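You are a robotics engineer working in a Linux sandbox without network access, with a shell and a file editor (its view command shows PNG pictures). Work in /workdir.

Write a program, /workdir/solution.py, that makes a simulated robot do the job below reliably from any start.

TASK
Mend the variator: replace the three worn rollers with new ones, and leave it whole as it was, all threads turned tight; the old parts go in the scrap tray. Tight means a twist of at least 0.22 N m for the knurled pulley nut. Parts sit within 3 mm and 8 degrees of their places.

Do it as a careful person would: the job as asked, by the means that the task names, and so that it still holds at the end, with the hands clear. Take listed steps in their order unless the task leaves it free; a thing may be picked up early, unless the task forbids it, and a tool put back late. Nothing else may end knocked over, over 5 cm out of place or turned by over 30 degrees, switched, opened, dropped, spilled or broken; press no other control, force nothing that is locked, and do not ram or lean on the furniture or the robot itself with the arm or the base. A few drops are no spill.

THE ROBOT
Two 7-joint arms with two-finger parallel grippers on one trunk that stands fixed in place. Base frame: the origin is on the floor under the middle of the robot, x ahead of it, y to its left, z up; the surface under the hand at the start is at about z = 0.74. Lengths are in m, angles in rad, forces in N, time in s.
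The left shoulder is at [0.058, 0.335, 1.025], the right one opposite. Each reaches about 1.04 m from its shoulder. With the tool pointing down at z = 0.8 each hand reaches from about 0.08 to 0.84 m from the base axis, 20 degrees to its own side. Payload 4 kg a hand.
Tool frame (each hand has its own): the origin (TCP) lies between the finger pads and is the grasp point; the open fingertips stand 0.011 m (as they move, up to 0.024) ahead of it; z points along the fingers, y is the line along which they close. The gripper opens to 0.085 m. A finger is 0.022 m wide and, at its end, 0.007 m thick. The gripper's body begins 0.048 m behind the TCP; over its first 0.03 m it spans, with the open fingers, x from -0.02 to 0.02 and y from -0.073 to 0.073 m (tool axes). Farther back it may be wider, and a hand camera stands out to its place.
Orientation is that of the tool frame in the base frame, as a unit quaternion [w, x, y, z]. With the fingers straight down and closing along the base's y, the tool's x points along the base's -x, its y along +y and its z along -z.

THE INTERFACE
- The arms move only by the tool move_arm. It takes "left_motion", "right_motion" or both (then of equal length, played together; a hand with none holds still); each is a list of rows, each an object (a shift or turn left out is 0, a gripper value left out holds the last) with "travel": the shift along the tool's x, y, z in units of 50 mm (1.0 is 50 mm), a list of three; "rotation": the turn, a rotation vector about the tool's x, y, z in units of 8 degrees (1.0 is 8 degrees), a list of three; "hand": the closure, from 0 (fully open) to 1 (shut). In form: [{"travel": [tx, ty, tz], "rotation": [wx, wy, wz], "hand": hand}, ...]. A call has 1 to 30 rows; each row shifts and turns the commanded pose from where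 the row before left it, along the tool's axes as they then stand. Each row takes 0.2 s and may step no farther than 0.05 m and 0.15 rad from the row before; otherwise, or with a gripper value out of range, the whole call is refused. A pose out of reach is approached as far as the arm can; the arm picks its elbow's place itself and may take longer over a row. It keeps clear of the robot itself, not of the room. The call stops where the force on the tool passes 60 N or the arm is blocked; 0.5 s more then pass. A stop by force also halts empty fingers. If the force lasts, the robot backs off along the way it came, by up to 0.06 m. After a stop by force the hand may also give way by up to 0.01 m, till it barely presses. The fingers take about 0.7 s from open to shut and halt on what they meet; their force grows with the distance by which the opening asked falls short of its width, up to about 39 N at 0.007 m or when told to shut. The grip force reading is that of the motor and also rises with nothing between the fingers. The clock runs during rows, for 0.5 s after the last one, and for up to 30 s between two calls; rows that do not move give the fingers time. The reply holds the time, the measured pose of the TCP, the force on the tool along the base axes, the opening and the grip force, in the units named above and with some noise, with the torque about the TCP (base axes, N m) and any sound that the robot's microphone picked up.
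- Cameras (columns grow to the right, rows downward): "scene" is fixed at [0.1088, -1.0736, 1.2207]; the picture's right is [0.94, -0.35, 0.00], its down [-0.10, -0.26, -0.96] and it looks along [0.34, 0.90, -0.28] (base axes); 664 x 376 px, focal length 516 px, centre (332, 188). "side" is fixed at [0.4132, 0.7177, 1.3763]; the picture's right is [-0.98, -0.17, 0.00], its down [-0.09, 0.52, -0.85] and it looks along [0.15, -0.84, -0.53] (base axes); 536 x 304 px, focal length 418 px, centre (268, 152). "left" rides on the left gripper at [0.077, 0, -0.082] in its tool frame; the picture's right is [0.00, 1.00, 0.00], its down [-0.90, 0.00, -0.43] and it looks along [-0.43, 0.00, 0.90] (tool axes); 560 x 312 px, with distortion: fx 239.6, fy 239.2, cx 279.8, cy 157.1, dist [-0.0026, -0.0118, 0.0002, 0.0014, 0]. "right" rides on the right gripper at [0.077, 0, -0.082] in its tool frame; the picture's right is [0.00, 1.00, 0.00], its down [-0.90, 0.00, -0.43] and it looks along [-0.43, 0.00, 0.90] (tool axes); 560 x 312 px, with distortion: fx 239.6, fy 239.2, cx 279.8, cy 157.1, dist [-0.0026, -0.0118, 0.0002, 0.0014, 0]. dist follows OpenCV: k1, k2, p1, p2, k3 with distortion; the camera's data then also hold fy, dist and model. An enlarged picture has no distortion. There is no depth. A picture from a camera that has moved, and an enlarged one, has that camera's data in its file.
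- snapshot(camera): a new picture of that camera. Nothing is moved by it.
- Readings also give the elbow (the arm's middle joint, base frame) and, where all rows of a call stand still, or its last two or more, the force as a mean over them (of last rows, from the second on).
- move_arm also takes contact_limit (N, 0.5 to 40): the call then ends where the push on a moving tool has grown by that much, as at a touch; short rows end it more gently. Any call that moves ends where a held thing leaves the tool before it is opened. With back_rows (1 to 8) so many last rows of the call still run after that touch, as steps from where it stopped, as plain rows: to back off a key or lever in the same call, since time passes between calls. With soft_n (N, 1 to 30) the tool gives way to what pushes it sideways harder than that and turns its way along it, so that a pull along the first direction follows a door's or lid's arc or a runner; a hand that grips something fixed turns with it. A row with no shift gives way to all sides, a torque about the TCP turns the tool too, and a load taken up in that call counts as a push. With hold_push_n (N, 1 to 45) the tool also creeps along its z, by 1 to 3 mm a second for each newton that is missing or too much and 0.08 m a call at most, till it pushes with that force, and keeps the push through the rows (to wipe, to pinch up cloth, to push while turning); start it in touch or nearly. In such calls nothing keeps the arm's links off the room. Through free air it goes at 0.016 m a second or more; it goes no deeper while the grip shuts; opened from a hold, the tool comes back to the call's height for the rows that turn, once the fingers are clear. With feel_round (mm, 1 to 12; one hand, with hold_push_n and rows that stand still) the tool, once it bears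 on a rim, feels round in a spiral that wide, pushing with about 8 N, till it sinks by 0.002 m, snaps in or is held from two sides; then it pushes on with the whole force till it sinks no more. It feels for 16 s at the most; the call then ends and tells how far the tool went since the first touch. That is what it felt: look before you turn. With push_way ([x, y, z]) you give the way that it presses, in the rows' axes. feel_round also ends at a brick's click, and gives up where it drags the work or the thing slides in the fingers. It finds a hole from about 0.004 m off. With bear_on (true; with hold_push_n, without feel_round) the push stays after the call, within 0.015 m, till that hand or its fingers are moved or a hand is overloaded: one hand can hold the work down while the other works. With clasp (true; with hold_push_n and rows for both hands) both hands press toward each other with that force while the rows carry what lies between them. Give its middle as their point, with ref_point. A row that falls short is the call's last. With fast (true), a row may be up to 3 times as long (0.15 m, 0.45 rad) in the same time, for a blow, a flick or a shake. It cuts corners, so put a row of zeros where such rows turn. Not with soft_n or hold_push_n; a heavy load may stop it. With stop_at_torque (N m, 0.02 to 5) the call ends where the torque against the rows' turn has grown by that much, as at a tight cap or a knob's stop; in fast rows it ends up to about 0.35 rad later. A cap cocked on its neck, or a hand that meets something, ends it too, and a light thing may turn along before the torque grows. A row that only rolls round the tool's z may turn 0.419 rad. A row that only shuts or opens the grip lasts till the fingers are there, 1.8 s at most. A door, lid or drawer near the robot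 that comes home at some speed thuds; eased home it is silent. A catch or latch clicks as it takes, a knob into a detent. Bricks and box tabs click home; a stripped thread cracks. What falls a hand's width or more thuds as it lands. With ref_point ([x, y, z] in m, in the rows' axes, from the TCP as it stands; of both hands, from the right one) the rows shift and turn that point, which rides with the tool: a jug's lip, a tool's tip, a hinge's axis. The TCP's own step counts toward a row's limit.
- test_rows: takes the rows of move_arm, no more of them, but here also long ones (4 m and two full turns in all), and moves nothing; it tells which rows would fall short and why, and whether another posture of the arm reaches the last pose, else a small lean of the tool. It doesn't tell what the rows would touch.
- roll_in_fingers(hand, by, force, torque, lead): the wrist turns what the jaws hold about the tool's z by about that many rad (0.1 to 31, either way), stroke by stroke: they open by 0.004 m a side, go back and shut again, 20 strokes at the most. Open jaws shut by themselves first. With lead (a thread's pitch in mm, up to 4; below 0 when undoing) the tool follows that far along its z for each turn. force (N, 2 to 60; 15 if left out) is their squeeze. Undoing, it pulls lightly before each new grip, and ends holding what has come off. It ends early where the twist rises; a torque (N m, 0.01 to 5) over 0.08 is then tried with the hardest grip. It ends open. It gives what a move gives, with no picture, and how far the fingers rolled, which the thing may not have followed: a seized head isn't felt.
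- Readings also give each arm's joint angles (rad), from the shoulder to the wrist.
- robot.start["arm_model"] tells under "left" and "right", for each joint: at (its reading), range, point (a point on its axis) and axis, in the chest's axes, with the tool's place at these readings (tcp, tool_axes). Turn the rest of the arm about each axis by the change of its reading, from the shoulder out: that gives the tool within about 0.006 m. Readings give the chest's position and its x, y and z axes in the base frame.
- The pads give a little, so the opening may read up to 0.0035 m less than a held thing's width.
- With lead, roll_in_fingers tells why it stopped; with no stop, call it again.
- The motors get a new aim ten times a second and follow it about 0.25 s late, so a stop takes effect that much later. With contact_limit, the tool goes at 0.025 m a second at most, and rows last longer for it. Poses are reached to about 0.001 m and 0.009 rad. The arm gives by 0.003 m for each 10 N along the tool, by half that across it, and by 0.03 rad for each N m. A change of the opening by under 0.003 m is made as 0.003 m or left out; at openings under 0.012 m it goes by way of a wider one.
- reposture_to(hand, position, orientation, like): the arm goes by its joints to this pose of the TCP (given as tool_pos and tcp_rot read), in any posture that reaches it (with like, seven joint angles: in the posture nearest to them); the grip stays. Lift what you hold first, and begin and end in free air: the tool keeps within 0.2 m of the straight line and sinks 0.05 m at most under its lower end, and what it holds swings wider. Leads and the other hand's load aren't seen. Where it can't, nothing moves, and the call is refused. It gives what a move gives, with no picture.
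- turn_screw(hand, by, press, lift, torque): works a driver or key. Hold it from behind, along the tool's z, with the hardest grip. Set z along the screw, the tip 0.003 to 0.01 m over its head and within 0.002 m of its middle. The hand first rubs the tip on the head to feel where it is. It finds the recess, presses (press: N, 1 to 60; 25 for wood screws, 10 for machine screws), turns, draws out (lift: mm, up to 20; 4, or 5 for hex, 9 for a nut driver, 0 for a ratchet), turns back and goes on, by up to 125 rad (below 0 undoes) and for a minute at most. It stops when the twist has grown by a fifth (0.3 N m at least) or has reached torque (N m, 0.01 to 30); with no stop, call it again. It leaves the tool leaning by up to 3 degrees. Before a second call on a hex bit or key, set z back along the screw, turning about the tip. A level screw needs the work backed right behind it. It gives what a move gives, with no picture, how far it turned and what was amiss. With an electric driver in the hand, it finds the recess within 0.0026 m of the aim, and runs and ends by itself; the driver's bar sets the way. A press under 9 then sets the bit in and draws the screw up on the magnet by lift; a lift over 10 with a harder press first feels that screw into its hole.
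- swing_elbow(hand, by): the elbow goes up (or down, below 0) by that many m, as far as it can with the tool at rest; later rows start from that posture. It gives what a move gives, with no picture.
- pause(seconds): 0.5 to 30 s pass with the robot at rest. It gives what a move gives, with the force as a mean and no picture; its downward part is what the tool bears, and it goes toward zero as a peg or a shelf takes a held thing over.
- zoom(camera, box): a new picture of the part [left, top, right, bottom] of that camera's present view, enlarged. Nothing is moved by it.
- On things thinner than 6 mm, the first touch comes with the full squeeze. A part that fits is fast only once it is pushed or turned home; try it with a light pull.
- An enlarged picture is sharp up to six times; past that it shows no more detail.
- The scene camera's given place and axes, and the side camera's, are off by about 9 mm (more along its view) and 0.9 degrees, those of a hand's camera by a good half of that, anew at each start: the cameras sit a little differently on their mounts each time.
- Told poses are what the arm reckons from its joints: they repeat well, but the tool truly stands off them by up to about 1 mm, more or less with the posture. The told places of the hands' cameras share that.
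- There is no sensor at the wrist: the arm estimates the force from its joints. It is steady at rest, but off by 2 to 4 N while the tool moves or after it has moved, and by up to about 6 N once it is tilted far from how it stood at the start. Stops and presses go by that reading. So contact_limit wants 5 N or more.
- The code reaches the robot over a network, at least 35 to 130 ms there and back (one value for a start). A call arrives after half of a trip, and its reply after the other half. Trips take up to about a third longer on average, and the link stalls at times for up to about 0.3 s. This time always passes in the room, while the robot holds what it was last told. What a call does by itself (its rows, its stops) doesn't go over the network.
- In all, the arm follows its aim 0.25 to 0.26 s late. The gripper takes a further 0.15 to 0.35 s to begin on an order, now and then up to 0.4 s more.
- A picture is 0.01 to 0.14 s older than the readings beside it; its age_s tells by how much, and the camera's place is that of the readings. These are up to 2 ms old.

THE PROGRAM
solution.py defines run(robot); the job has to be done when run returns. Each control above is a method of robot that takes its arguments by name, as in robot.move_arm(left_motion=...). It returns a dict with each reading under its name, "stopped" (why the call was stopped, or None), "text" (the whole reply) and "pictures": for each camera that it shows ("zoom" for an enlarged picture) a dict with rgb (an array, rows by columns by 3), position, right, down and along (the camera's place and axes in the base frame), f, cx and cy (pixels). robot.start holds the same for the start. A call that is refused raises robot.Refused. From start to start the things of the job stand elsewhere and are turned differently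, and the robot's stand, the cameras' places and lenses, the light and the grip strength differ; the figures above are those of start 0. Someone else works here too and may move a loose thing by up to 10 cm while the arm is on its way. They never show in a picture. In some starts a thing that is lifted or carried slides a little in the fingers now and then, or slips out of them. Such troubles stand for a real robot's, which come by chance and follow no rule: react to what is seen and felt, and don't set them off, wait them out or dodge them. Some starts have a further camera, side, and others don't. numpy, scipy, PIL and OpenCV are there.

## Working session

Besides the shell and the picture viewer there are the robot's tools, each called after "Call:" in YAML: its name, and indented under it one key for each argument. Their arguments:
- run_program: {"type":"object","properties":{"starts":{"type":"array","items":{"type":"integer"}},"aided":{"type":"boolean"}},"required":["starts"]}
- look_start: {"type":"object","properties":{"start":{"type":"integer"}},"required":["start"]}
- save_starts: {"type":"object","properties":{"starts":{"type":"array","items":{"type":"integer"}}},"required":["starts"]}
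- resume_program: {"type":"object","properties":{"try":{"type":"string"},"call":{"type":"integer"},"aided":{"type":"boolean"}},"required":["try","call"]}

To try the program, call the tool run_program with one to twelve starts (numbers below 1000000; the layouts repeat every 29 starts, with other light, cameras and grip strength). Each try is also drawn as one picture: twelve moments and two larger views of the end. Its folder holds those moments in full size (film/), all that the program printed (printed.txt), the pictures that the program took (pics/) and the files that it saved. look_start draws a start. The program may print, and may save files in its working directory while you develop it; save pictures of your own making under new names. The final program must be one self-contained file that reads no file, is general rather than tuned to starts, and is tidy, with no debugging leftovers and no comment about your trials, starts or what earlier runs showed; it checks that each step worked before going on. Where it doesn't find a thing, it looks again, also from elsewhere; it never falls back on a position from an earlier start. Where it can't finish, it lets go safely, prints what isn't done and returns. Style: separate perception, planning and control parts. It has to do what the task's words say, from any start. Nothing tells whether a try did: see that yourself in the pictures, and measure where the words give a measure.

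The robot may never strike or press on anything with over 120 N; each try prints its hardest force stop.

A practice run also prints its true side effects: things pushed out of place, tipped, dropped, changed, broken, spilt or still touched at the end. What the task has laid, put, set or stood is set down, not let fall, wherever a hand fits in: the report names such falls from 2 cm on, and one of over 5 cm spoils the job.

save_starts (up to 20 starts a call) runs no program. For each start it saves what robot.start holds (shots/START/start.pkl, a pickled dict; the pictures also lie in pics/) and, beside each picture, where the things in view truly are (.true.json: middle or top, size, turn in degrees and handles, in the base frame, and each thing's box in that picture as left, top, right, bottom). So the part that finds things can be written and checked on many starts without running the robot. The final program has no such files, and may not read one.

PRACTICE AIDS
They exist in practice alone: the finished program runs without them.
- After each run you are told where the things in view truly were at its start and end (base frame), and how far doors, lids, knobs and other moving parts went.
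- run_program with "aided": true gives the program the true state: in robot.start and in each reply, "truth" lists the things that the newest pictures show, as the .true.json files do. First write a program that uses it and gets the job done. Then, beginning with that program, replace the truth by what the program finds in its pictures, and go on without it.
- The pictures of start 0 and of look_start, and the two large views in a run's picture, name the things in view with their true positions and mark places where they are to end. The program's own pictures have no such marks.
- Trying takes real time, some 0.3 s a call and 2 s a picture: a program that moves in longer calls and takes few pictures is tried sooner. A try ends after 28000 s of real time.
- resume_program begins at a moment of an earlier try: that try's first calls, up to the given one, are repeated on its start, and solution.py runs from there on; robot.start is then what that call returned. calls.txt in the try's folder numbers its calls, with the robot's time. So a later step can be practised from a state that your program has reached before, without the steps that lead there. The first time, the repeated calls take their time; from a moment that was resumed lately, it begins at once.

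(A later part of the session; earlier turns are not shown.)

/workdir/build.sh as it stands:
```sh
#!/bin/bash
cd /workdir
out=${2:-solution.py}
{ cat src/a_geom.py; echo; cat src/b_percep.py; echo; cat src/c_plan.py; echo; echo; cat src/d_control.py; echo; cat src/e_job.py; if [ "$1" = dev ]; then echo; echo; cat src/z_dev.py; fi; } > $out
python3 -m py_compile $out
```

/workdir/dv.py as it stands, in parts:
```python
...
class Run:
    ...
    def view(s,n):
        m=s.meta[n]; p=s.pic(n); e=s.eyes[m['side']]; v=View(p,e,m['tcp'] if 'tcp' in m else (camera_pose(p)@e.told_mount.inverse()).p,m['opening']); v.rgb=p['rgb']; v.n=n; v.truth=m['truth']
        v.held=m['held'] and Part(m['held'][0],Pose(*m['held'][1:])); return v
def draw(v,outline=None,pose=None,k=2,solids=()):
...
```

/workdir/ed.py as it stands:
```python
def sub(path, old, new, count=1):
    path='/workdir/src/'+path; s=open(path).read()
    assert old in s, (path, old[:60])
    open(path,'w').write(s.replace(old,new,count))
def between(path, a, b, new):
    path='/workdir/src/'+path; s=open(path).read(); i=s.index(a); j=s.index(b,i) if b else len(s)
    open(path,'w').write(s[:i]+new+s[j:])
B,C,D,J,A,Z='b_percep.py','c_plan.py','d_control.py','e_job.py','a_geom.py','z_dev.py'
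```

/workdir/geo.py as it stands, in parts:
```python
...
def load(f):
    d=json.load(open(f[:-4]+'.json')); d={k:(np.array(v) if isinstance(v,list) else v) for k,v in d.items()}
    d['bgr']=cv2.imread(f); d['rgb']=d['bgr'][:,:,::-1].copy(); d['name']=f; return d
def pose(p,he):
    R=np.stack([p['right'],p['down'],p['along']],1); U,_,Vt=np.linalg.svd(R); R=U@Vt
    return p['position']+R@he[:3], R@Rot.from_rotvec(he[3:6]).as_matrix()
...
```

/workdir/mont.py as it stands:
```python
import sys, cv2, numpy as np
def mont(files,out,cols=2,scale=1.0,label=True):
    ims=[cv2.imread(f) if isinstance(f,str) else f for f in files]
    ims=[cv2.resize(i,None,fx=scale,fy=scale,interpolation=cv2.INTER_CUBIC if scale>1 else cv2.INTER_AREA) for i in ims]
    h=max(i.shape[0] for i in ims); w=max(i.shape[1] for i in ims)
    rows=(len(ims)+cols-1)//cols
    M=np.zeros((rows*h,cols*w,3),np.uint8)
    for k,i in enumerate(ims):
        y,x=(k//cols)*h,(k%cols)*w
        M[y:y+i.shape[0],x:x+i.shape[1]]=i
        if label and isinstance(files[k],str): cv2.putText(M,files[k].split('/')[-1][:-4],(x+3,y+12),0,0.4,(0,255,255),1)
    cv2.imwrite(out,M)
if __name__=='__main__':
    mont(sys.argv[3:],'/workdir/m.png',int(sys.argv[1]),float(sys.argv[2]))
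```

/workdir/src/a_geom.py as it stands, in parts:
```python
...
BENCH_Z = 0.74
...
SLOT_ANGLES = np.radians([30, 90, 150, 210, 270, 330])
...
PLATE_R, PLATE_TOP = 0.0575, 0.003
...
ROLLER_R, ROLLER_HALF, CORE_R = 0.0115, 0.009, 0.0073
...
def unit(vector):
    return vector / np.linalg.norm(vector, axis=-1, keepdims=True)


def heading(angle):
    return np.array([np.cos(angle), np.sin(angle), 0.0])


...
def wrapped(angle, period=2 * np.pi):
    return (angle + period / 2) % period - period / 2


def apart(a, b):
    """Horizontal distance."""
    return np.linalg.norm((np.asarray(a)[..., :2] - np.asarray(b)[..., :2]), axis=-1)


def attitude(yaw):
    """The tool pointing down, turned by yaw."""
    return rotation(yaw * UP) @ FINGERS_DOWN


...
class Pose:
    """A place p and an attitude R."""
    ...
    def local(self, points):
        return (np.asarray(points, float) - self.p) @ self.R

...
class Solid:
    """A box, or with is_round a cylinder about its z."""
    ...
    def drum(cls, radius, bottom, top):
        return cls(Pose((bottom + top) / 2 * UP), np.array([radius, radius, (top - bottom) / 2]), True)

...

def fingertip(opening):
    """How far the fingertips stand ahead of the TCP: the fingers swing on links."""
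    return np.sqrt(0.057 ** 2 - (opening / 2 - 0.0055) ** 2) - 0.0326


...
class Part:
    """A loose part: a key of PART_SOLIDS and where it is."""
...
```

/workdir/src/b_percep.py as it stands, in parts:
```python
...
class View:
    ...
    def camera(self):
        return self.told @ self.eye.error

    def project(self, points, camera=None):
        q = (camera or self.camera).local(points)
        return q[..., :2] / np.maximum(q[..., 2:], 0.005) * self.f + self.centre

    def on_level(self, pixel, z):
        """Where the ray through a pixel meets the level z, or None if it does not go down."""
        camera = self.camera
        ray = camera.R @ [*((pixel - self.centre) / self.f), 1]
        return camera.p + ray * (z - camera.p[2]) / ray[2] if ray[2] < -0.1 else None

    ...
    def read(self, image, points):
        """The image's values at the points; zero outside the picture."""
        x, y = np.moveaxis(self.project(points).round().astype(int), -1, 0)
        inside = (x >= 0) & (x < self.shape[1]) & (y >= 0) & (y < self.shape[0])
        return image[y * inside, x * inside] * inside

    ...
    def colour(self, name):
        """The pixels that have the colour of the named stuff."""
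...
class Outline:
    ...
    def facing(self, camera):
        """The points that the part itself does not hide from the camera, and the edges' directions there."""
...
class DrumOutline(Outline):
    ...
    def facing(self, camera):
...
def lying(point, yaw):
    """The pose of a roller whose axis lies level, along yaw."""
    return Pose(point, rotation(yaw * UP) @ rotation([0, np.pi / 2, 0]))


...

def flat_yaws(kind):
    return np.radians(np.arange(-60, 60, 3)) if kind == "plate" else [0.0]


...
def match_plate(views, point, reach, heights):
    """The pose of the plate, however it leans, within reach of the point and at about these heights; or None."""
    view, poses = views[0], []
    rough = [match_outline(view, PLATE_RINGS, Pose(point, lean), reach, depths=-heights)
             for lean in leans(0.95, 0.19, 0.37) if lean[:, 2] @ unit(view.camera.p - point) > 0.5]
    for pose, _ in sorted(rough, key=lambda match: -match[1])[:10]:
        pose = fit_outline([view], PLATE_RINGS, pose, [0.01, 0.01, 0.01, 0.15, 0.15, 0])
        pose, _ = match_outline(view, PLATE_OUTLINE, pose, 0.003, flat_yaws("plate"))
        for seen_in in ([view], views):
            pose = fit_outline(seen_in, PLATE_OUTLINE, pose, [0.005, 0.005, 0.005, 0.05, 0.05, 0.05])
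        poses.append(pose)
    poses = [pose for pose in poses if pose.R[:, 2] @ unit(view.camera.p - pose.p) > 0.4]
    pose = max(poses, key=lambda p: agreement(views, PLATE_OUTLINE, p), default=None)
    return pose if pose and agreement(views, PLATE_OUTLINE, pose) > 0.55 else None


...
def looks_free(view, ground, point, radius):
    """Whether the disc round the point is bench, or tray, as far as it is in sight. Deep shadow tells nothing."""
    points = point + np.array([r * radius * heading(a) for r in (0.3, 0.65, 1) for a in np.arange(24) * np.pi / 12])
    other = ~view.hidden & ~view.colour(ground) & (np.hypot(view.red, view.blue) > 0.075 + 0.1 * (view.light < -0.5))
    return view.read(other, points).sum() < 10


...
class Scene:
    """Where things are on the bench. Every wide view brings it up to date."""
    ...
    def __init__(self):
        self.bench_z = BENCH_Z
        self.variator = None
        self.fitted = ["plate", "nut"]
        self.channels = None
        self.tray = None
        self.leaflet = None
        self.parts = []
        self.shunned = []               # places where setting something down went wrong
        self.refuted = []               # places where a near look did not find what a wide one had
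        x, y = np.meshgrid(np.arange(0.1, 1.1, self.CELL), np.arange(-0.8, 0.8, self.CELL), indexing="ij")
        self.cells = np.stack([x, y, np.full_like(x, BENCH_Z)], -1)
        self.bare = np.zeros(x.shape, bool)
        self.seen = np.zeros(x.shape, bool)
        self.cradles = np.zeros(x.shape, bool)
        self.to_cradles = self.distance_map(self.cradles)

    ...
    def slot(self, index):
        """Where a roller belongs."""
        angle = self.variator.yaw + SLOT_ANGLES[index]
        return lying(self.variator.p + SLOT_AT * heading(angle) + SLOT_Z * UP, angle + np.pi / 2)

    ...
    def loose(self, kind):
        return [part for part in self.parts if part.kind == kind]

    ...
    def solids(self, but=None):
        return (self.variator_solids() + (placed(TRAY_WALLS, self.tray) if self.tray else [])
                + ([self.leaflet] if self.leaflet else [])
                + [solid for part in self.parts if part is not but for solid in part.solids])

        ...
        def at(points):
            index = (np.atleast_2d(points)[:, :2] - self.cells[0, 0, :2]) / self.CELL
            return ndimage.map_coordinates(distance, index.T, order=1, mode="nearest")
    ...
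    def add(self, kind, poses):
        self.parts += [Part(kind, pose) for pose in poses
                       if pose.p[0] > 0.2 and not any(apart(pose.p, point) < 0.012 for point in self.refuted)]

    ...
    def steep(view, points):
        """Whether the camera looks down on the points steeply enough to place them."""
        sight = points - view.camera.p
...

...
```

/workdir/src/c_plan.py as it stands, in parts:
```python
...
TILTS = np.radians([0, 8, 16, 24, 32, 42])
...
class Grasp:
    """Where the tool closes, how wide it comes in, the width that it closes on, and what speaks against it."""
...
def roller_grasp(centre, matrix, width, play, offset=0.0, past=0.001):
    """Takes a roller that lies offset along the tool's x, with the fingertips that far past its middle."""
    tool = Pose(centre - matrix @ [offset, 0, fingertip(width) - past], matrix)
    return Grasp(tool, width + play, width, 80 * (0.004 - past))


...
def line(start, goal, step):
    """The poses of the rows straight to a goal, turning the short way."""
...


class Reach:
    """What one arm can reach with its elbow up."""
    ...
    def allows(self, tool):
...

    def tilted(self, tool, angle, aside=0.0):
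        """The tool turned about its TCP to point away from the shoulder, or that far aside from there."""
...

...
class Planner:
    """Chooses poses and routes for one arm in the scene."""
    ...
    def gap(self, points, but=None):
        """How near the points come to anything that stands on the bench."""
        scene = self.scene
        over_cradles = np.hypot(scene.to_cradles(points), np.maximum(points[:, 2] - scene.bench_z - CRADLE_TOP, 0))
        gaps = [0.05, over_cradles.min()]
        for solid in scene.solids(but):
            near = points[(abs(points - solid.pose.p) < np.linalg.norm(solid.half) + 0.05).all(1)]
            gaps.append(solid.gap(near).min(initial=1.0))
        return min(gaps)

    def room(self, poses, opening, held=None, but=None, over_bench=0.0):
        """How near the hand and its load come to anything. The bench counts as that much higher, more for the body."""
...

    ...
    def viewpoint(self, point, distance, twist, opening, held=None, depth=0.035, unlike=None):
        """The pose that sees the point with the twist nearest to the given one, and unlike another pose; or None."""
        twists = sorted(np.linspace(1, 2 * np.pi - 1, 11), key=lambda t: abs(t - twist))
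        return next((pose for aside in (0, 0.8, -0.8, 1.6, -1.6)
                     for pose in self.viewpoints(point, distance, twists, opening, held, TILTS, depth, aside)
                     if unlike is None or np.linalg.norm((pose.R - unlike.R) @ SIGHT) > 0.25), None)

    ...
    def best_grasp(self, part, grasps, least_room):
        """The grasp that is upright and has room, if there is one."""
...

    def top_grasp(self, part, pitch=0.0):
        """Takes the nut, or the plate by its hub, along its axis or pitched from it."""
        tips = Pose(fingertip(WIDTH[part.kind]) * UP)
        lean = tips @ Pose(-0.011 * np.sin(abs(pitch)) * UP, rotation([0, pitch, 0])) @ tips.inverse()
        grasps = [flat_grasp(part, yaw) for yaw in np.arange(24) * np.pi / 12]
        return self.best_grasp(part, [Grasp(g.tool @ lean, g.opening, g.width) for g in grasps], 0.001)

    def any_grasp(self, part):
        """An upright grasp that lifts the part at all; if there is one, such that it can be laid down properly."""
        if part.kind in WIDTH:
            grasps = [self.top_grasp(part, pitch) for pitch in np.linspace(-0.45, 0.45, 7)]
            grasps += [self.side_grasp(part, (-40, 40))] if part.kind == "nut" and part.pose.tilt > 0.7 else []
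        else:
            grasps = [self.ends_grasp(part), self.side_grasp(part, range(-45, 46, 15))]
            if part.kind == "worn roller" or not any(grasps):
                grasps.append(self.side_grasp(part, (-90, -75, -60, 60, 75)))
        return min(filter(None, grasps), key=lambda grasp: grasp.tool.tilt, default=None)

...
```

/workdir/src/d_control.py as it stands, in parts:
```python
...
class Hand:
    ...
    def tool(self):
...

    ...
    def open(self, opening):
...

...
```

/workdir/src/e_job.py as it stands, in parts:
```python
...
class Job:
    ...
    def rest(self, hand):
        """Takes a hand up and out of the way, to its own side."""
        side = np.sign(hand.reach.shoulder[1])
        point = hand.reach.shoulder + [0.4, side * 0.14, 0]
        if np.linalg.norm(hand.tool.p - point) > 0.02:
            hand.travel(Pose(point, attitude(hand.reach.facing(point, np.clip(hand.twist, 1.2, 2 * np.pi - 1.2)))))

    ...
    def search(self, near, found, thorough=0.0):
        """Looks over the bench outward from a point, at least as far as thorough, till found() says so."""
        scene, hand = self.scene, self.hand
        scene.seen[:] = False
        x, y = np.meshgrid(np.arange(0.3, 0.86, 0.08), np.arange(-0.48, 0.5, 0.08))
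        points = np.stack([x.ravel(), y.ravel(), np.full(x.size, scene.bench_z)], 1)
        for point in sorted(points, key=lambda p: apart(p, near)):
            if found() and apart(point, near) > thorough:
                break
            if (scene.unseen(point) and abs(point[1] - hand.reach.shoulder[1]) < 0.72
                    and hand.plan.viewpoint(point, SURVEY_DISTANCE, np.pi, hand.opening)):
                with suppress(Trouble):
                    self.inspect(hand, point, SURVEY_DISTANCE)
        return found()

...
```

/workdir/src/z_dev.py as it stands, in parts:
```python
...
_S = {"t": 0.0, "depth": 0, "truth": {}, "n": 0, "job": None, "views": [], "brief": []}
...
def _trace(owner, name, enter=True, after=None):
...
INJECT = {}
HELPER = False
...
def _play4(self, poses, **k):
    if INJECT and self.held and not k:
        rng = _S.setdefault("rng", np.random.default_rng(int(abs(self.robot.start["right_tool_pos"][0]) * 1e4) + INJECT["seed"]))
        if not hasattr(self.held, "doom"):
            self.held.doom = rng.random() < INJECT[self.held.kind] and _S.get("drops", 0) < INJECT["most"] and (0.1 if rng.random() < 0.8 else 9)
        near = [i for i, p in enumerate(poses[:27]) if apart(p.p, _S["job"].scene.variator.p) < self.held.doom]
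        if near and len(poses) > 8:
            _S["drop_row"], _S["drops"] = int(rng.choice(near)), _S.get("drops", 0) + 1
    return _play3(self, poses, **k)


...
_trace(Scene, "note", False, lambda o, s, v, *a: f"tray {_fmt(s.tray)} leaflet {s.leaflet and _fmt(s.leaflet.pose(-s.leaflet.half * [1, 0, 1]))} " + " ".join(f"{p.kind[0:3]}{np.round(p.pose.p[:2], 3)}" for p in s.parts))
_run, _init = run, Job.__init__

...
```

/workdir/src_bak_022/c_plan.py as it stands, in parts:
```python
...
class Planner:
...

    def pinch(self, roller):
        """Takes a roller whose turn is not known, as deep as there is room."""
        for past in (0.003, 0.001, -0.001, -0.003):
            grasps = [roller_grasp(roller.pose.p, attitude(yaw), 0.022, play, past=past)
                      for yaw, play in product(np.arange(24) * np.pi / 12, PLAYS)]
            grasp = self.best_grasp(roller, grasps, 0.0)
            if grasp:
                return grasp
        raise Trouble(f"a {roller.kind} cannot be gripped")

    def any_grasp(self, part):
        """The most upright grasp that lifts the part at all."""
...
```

View /workdir/runs/023_start5/film.png

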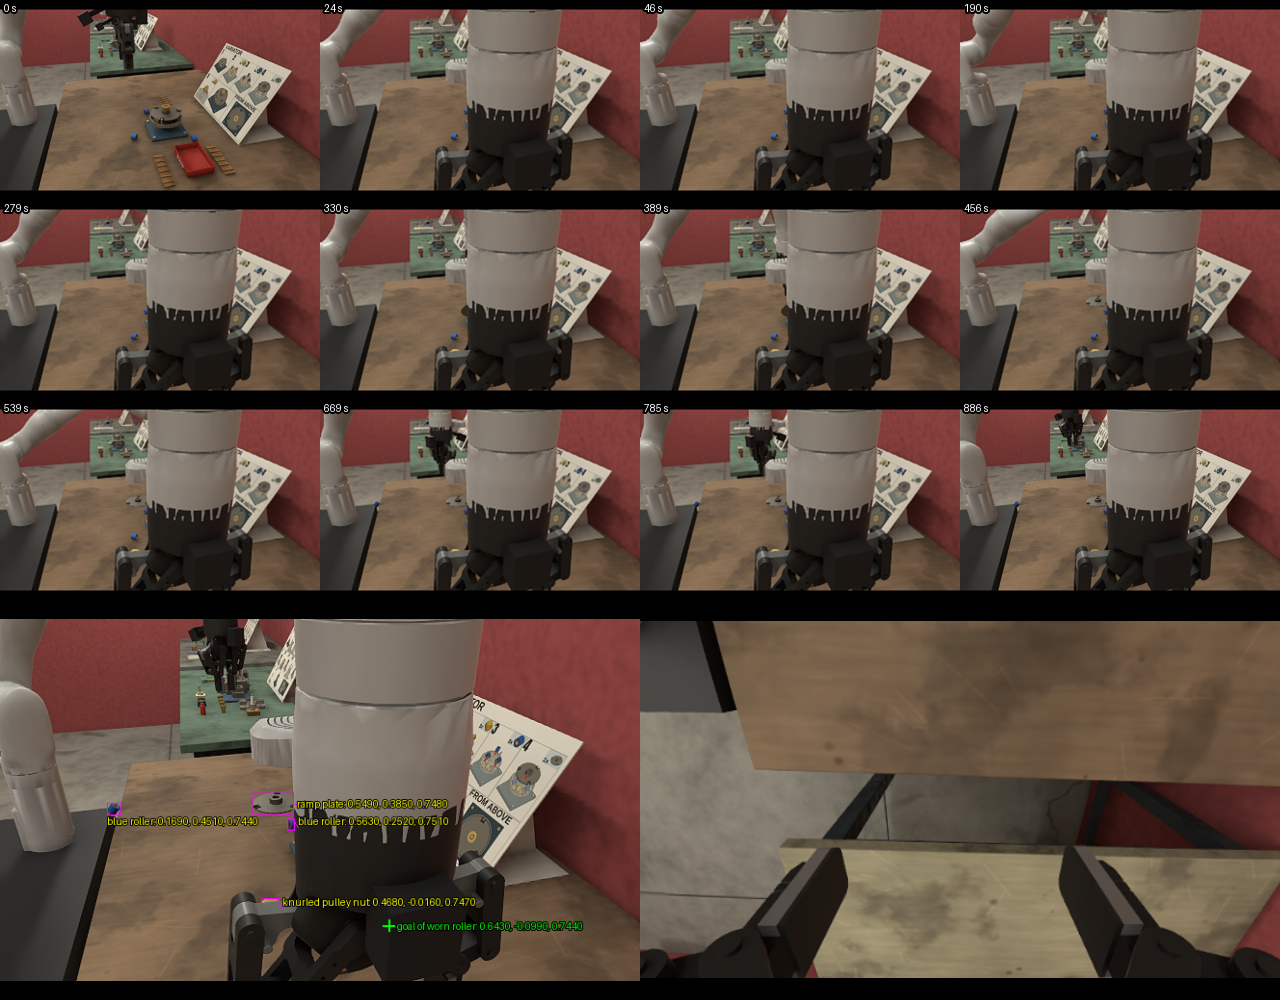

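```bash
cd /workdir && cp -r src src_bak_023 && cat > e_.py <<'E'
from ed import *
sub(C,'''    return Grasp(tool, width + play, width, 80 * (0.004 - past))''','''    return Grasp(tool, width + play, width, 80 * (0.004 - past) + 20 * abs(offset))''')
sub(C,'''    def top_grasp(self, part, pitch=0.0):''','''    def pinch(self, roller):
        """Takes a wedged roller from above by whatever sticks out. It turns as the fingers shut."""
        grasps, width = [], ROLLER_R + ROLLER_HALF
        for yaw, tilt in product(np.arange(36) * np.pi / 18, TILTS[:4]):
            matrix = self.reach.tilted(Pose(roller.middle, attitude(yaw)), tilt).R
            play = np.ptp(roller.points @ matrix[:, 1]) - width + 0.003
            grasps += [roller_grasp(roller.middle, matrix, width, play, offset, past)
                       for offset, past in product(np.linspace(-0.008, 0.008, 7), (0.003, 0.0))]
        return self.best_grasp(roller, grasps, 0.0)

    def top_grasp(self, part, pitch=0.0):''')
sub(C,'''        return min(filter(None, grasps), key=lambda grasp: grasp.tool.tilt, default=None)''','''            if not any(grasps):
                grasps.append(self.pinch(part))
        return min(filter(None, grasps), key=lambda grasp: grasp.tool.tilt, default=None)''')
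E
python3 e_.py; grep -n "note " runs/023_start27/log.txt | awk '$1+0<500' | tail -3 | cut -c1-600; cat > tp.py <<'E'
from dv import *
import time
st=pickle.load(open('shots/0/start.pkl','rb'))
def planner(scene,side='left'):
    reach=Reach(st['arm_model'][side],Pose(st['chest position'],np.array(st['chest axes']).T))
    return Planner(scene,reach,Run('023_start0').eyes['left'])
def axis(p,z):
    z=unit(np.array(z)); x=unit(np.cross(z,[1,0.1,0])); return Pose(p,np.stack([x,np.cross(z,x),z],1))
def mk(run,ch):
    s=Scene(); s.variator=Run(run).variator; s.bench_z=s.variator.p[2]; s.fitted=[]; s.channels=ch; return s
if __name__=='__main__':
  for run,p,z in (('023_start0',(0.6613,0.0224,0.8025),(-0.717,0.004,0.697)),('023_start1',(0.6339,0.1492,0.8028),(-0.287,0.498,0.819))):
    s=mk(run,None)
    i=min(range(6),key=lambda i:apart(s.slot(i).p,p)); 
    ys=[j for j in range(6) if abs(wrapped(s.variator.yaw+SLOT_ANGLES[j]-np.pi/2,2*np.pi/3))<.1]
    s.channels=['sound roller' if j in ys else None for j in range(6)]
    part=Part('new roller',axis(p,z)); s.parts=[part]; pl=planner(s); t=time.time(); g=pl.any_grasp(part)
    print(run,g and (g.tool.p,np.degrees(g.tool.yaw),g.tool.tilt,g.opening,g.cost,g.tool.local(p),pl.room(line(g.hover,g.tool,.016),g.opening,but=part)),time.time()-t)
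E
python3 tp.py
```

```text
458: 597.8 #276    note V276 [worn roller] tray P(0.6974,-0.0356,0.7399|y87.9) leaflet [0.8538 0.185  0.7399] new[0.641 0.059] new[0.409 0.092] new[ 0.624 -0.211] nut[0.644 0.304] pla[0.553 0.096] (0.1s)
474: 609.1 #282    note V282 [worn roller] tray P(0.6972,-0.0343,0.7399|y87.4) leaflet [0.8538 0.185  0.7399] new[0.641 0.059] new[0.409 0.092] new[ 0.624 -0.211] nut[0.644 0.304] pla[0.553 0.096] wor[0.677 0.049] (0.1s)
481: 611.7 #285     note V285 [] tray P(0.6977,-0.0344,0.7399|y87.5) leaflet [0.8538 0.185  0.7399] new[0.641 0.059] new[0.409 0.092] new[ 0.624 -0.211] nut[0.644 0.304] pla[0.553 0.096] wor[0.677 0.049] (0.1s)
023_start0 (array([0.6612, 0.0205, 0.8279]), np.float64(-40.48995999315228), np.float64(0.2792526803190926), np.float64(0.03130055242727253), np.float64(0.48), array([-0.008 , -0.    ,  0.0242]), np.float64(0.0005918582449360096)) 5.9646687507629395
023_start1 (array([0.6339, 0.1492, 0.824 ]), np.float64(-7.016709298534876e-15), np.float64(0.0), np.float64(0.031866968591700295), np.float64(0.08), array([0.    , 0.    , 0.0212]), np.float64(0.0010915697062410454)) 4.263632297515869
```

```bash
cd /workdir && cat > v_.py <<'E'
from dv import *
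import re
ims=[]
for r,tp,t0 in (('023_start5',(0.169,0.451,0.744),590),('023_start38',(0.17,-0.274,0.745),530),('023_start22',(0.056,0.066,0.751),530)):
    R=Run(r); ns=[int(m.group(1)) for l in open(R.d+'/log.txt') if (m:=re.search(r'note V(\d+)',l)) and t0<float(l.split()[0])<t0+45]
    best=[]
    for n in ns:
        v=R.view(n); px=v.project(np.array(tp)); ok=0<px[0]<560 and 0<px[1]<312
        print(r,n,v.tool.p,px.round(),ok,Scene.steep(v,np.array(tp)),ok and v.read(v.colour('new roller'),np.array([tp])))
        if ok: best.append((abs(px-[280,156]).max(),n))
    for _,n in sorted(best)[:2]: ims.append(draw(R.view(n),k=1))
mont(ims,'m.png',3)
E
python3 v_.py
```

```text
023_start5 244 [0.5166 0.0875 0.9876] [314. 359.] False False False
023_start5 246 [0.5561 0.3062 0.9284] [229. 604.] False False False
023_start5 248 [ 0.6203 -0.0124  0.987 ] [432. 325.] False False False
023_start5 250 [0.4661 0.231  0.988 ] [360. 269.] True False [False]
023_start5 252 [ 0.5158 -0.1482  0.9865] [473. 386.] False False False
023_start5 254 [0.4749 0.3988 0.9872] [299. 262.] True True [False]
023_start5 256 [0.3112 0.3974 0.9876] [264. 196.] True True [False]
023_start5 258 [ 0.5004 -0.2767  0.9779] [376. 524.] False False False
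023_start5 260 [0.759  0.4712 0.9855] [357. 383.] False False False
023_start5 266 [0.4829 0.1238 0.9773] [-653. -241.] False False False
023_start5 268 [0.6238 0.0115 0.9878] [-311. -115.] False False False
023_start5 270 [0.5396 0.2513 0.9878] [-68. -51.] False True False
023_start38 220 [ 0.6223 -0.0117  0.9882] [742. -62.] False False False
023_start38 222 [0.4813 0.1019 0.9813] [ 885. -248.] False False False
023_start38 224 [ 0.645  -0.0543  0.98  ] [962. -13.] False False False
023_start38 226 [0.4634 0.1501 0.9883] [ 807. -312.] False False False
023_start38 228 [0.3842 0.229  0.9879] [ 867. -431.] False False False
023_start38 230 [ 0.5701 -0.203   0.9795] [749.  48.] False True False
023_start38 232 [0.7096 0.392  0.9866] [959.  50.] False False False
023_start38 234 [ 0.2951 -0.1715  0.9889] [347. -27.] False True False
023_start38 236 [0.3056 0.3114 0.9865] [ 980. -476.] False False False
023_start38 238 [ 0.3604 -0.2992  0.9849] [447.  84.] True True [ True]
023_start38 244 [ 0.6217 -0.011   0.9886] [758. -71.] False False False
023_start22 210 [0.482  0.1011 0.9792] [689. 213.] False False False
023_start22 212 [0.6762 0.0841 0.9844] [525. 346.] False False False
023_start22 214 [0.4662 0.152  0.9877] [481. 223.] True False [ True]
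023_start22 216 [ 0.6487 -0.0529  0.9782] [562. 417.] False False False
023_start22 218 [0.3881 0.2327 0.986 ] [483. 191.] True True [ True]
023_start22 220 [ 0.7033 -0.1125  0.9671] [675. 587.] False False False
023_start22 222 [ 0.2984 -0.1722  0.9884] [405. 238.] True True [False]
023_start22 224 [0.3918 0.4021 0.9854] [401. 290.] True False [False]
023_start22 226 [ 0.43   -0.2723  0.9798] [358. 418.] False False False
023_start22 228 [0.7083 0.4835 0.9855] [374. 369.] False False False
023_start22 230 [ 0.6929 -0.2394  0.9535] [478. 884.] False False False
```

View /workdir/m.png

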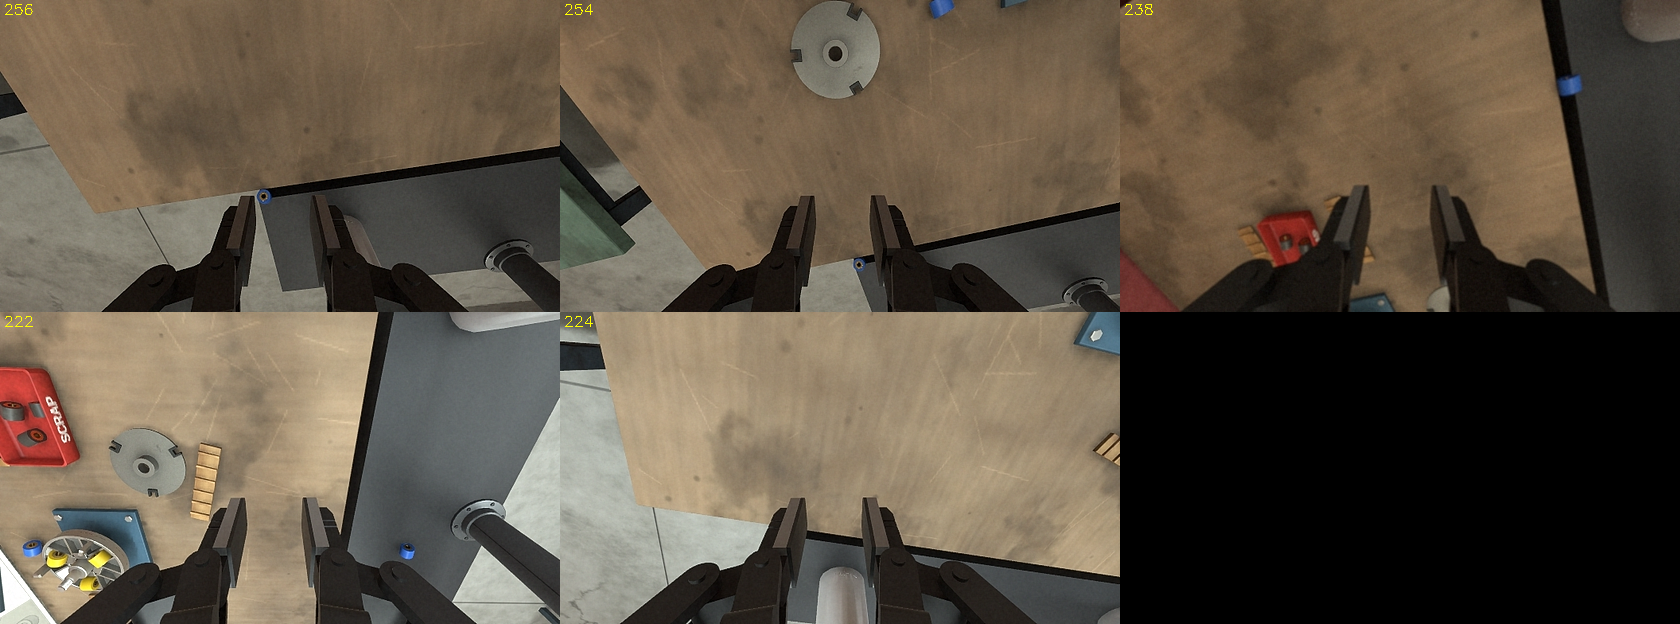

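```bash
cd /workdir && cat > v_.py <<'E'
from dv import *
v=Run('023_start22').view(222); print('pole',v.on_level(np.array([478,208.]),.745),v.on_level(np.array([452,215.]),.745), 'plate back',v.on_level(np.array([559,90.]),.74),'edge',v.on_level(np.array([378,0.]),.74))
v=Run('023_start5').view(256); print('pole',v.on_level(np.array([510,258.]),.745),'corner',v.on_level(np.array([96,213.]),.74),'side',v.on_level(np.array([0,60.]),.74),'plate corner',v.on_level(np.array([283,291.]),.74))
st=pickle.load(open('shots/0/start.pkl','rb')); print(np.array(st['arm_model']['left']['point']), st['arm_model']['left']['range'])
for s in range(0,29,3):
    st=pickle.load(open(f'shots/{s}/start.pkl','rb')); print(s,st['chest position'],np.array(st['arm_model']['left']['point'][1]),np.array(st['arm_model']['right']['point'][1]))
E
python3 v_.py
```

```text
pole [-0.0603 -0.0005  0.745 ] [-0.0193  0.0159  0.745 ] plate back [-0.0994 -0.2038  0.74  ] edge [ 0.1789 -0.3033  0.74  ]
pole [-0.0637 -0.0089  0.745 ] corner [0.18   0.7576 0.74  ] side [0.4365 0.751  0.74  ] plate corner [-0.0941  0.4605  0.74  ]
[[ 0.06    0.33   -0.1284]
 [ 0.0583  0.3351  0.    ]
 [ 0.1466  0.3717  0.1875]
 [ 0.2343  0.3969  0.3772]
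 [ 0.4049  0.2839  0.3371]
 [ 0.4929  0.2291  0.3156]
 [ 0.4927  0.229   0.1481]] [[-3.05433, 3.05433], [-2.19911, 2.19911], [-3.05433, 3.05433], [0.03491, 2.53073], [-3.05433, 3.05433], [-2.04204, 2.04204], [-3.05433, 3.05433]]
0 [0.0002, 0.0, 1.0247] [0.0583 0.3351 0.    ] [ 0.0583 -0.3351  0.    ]
3 [0.0, 0.0002, 1.0248] [0.0557 0.3333 0.    ] [ 0.0618 -0.3351  0.    ]
6 [0.0001, -0.0001, 1.0248] [0.06   0.3354 0.    ] [ 0.0589 -0.3353  0.    ]
9 [-0.0, 0.0, 1.0248] [0.0598 0.3354 0.    ] [ 0.0574 -0.3347  0.    ]
12 [0.0, 0.0001, 1.0248] [0.0608 0.3353 0.    ] [ 0.057  -0.3345  0.    ]
15 [-0.0, -0.0, 1.0249] [0.0598 0.3354 0.    ] [ 0.0603 -0.3354  0.    ]
18 [-0.0001, 0.0001, 1.0247] [0.0601 0.3354 0.    ] [ 0.0593 -0.3353  0.    ]
21 [0.0, -0.0, 1.0248] [0.0593 0.3353 0.    ] [ 0.0604 -0.3354  0.    ]
24 [-0.0001, -0.0002, 1.0247] [0.0605 0.3353 0.    ] [ 0.0569 -0.3344  0.    ]
27 [0.0, 0.0001, 1.0249] [0.0561 0.3337 0.    ] [ 0.0613 -0.3352  0.    ]
```

```bash
cd /workdir && cat > e_.py <<'E'
from ed import *
sub(A,'''def fingertip(opening):''','''ROBOT_SOLIDS = [Solid.drum(radius, BENCH_Z, top).at(Pose([x, y, 0]))        # the arms' columns and the trunk
                for x, y, radius, top in ((0.06, 0.335, 0.06, 1.1), (0.06, -0.335, 0.06, 1.1), (-0.06, 0, 0.045, 1.6))]


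def fingertip(opening):''')
sub(A,''']


ROBOT_SOLIDS''',''']
ROBOT_SOLIDS''')
sub(C,'''        for solid in scene.solids(but):
            near''','''        for solid in scene.solids(but) + ROBOT_SOLIDS:
            near''')
sub(C,"(0, 0.8, -0.8, 1.6, -1.6)","(0, 0.8, -0.8, 1.6, -1.6, np.pi)")
sub(B,"np.arange(0.1, 1.1, self.CELL), np.arange(-0.8, 0.8, self.CELL)","np.arange(-0.06, 1.1, self.CELL), np.arange(-0.76, 0.76, self.CELL)")
sub(B,'''        self.parts += [Part(kind, pose) for pose in poses
                       if pose.p[0] > 0.2 and not any(apart(pose.p, point) < 0.012 for point in self.refuted)]''',
'''        """Takes in new parts on the bench. Those that are not grey also show on the robot's grey base beside it."""
        nearest = 0.2 if kind in ("plate", "worn roller") else -0.1
        self.parts += [Part(kind, pose) for pose in poses if pose.p[0] > nearest and abs(pose.p[1]) < 0.76
                       and not any(apart(pose.p, point) < 0.012 for point in self.refuted)]''')
sub(B,'''    poses = [pose for pose in poses if pose.R[:, 2] @ unit(view.camera.p - pose.p) > 0.4]
''','''    yellow = view.colour("sound roller")
    poses = [pose for pose in poses if pose.R[:, 2] @ unit(view.camera.p - pose.p) > 0.4
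             and view.read(yellow, pose(disc(0.8 * PLATE_R))).mean() < 0.03]
''')
sub(B,'''    points = point + np.array([r * radius * heading(a) for r in (0.3, 0.65, 1) for a in np.arange(24) * np.pi / 12])
''','')
sub(B,"view.read(other, points).sum() < 10","view.read(other, point + disc(radius)).sum() < 10")
sub(B,'''def flat_yaws(kind):''','''def disc(radius):
    """Points spread over a level disc."""
    return np.array([share * radius * heading(a) for share in (0.3, 0.65, 1) for a in np.arange(24) * np.pi / 12])


def flat_yaws(kind):''')
sub(J,"np.arange(0.3, 0.86, 0.08), np.arange(-0.48, 0.5, 0.08)","np.arange(0.06, 0.86, 0.08), np.arange(-0.64, 0.65, 0.08)")
sub(J,"[0.4, side * 0.14, 0]","[0.4, side * 0.14, 0.08]")
sub(Z,'''_run, _init = run''','''_ends, _any = Planner.ends_grasp, Planner.any_grasp


def _barred(self, part):
    job = _S["job"]
    if HELPER and self is job.hand.plan and part.kind == "new roller":
        far = _S.setdefault("far", min(job.scene.loose("new roller"), key=lambda p: apart(p.middle, job.helper.reach.shoulder)).middle)
        return apart(far, part.middle) < 0.015


Planner.ends_grasp = lambda self, part, *a: None if _barred(self, part) else _ends(self, part, *a)
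Planner.any_grasp = lambda self, part: None if _barred(self, part) else _any(self, part)
_trace(Planner, "any_grasp", False)
_trace(Planner, "pinch", False)
_run, _init = run''')
sub(Z,"(0.1 if rng.random() < 0.8 else 9)",'(INJECT.get("near", 0.1) if rng.random() < INJECT.get("share", 0.8) else 9)')
E
python3 e_.py; cat > v_.py <<'E'
from tp import *
s=mk('023_start0',None)
for side in ('left','right'):
  pl=planner(s,side); r=pl.reach
  p=r.shoulder+[0.4,np.sign(r.shoulder[1])*.14,.08]; print([r.allows(Pose(p,attitude(r.facing(p,t)))) for t in (1.2,3,5)])
  for tp in ((0.169,0.451,0.744),(0.17,-0.274,0.745),(0.056,0.066,0.751),(0.17,0.3,.745),(0.17,0.1,.745),(.3,-.6,.751),(.3,.6,.751)):
    part=Part('new roller',lying(tp,1.5)); s.parts=[part]; t=time.time(); vp=pl.viewpoint(part.middle,.19,np.pi,.031); g=pl.any_grasp(part)
    print(side,tp,vp and round(vp.tilt,2),g and (round(g.tool.tilt,2),g.width),round(time.time()-t,1))
for r,ns in (('023_start0',(85,87)),):
    print([l[:150] for l in open('runs/'+r+'/log.txt') if 'match_plate' in l][:3])
E
python3 v_.py
```

```text
[np.True_, np.True_, np.True_]
left (0.169, 0.451, 0.744) 0.73 None 0.4
left (0.17, -0.274, 0.745) 0.28 (np.float64(0.0), 0.018) 0.4
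left (0.056, 0.066, 0.751) 0.0 (np.float64(0.26), np.float64(0.023)) 0.1
left (0.17, 0.3, 0.745) 0.56 None 0.3
left (0.17, 0.1, 0.745) 0.0 (np.float64(0.26), np.float64(0.023)) 0.3
left (0.3, -0.6, 0.751) 0.73 None 0.1
left (0.3, 0.6, 0.751) 0.0 (np.float64(0.0), 0.018) 0.0
[np.True_, np.True_, np.True_]
right (0.169, 0.451, 0.744) 0.28 (np.float64(0.26), np.float64(0.023)) 0.2
right (0.17, -0.274, 0.745) 0.73 None 0.4
right (0.056, 0.066, 0.751) 0.0 (np.float64(0.0), 0.018) 0.0
right (0.17, 0.3, 0.745) 0.42 (np.float64(0.17), 0.018) 0.4
right (0.17, 0.1, 0.745) 0.0 (np.float64(0.0), 0.018) 0.1
right (0.3, -0.6, 0.751) 0.0 (np.float64(0.0), 0.018) 0.0
right (0.3, 0.6, 0.751) 0.73 None 0.1
[' 337.3 #88   match_plate [V86, V88] [0.6594 0.0602 0.8134] 0.0850 [-0.045 -0.03  -0.015  0.     0.015  0.03 ] -> P(0.6664,0.0603,0.8081|y-29.7 zaxis[0', ' 349.9 #95      match_plate [V93, V95] [0.6664 0.0603 0.8081] 0.0250 [-0.024 -0.012  0.     0.012  0.024]  (0.6s)\n', ' 356.4 #99   match_plate [V97, V99] [0.6594 0.0602 0.8134] 0.0850 [-0.045 -0.03  -0.015  0.     0.015  0.03 ] -> P(0.6667,0.0602,0.8085|y-33.2 zaxis[0']
```

```bash
cd /workdir && cat > x5.py <<'E'
INJECT.update({"seed": 2, "most": 4, "near": 0.05, "share": 1, "nut": 0, "plate": 0, "new roller": 0.6, "worn roller": 0.25})
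HELPER = True
E
./build.sh dev; cat x5.py >> solution.py
```

```text
(no output)
```

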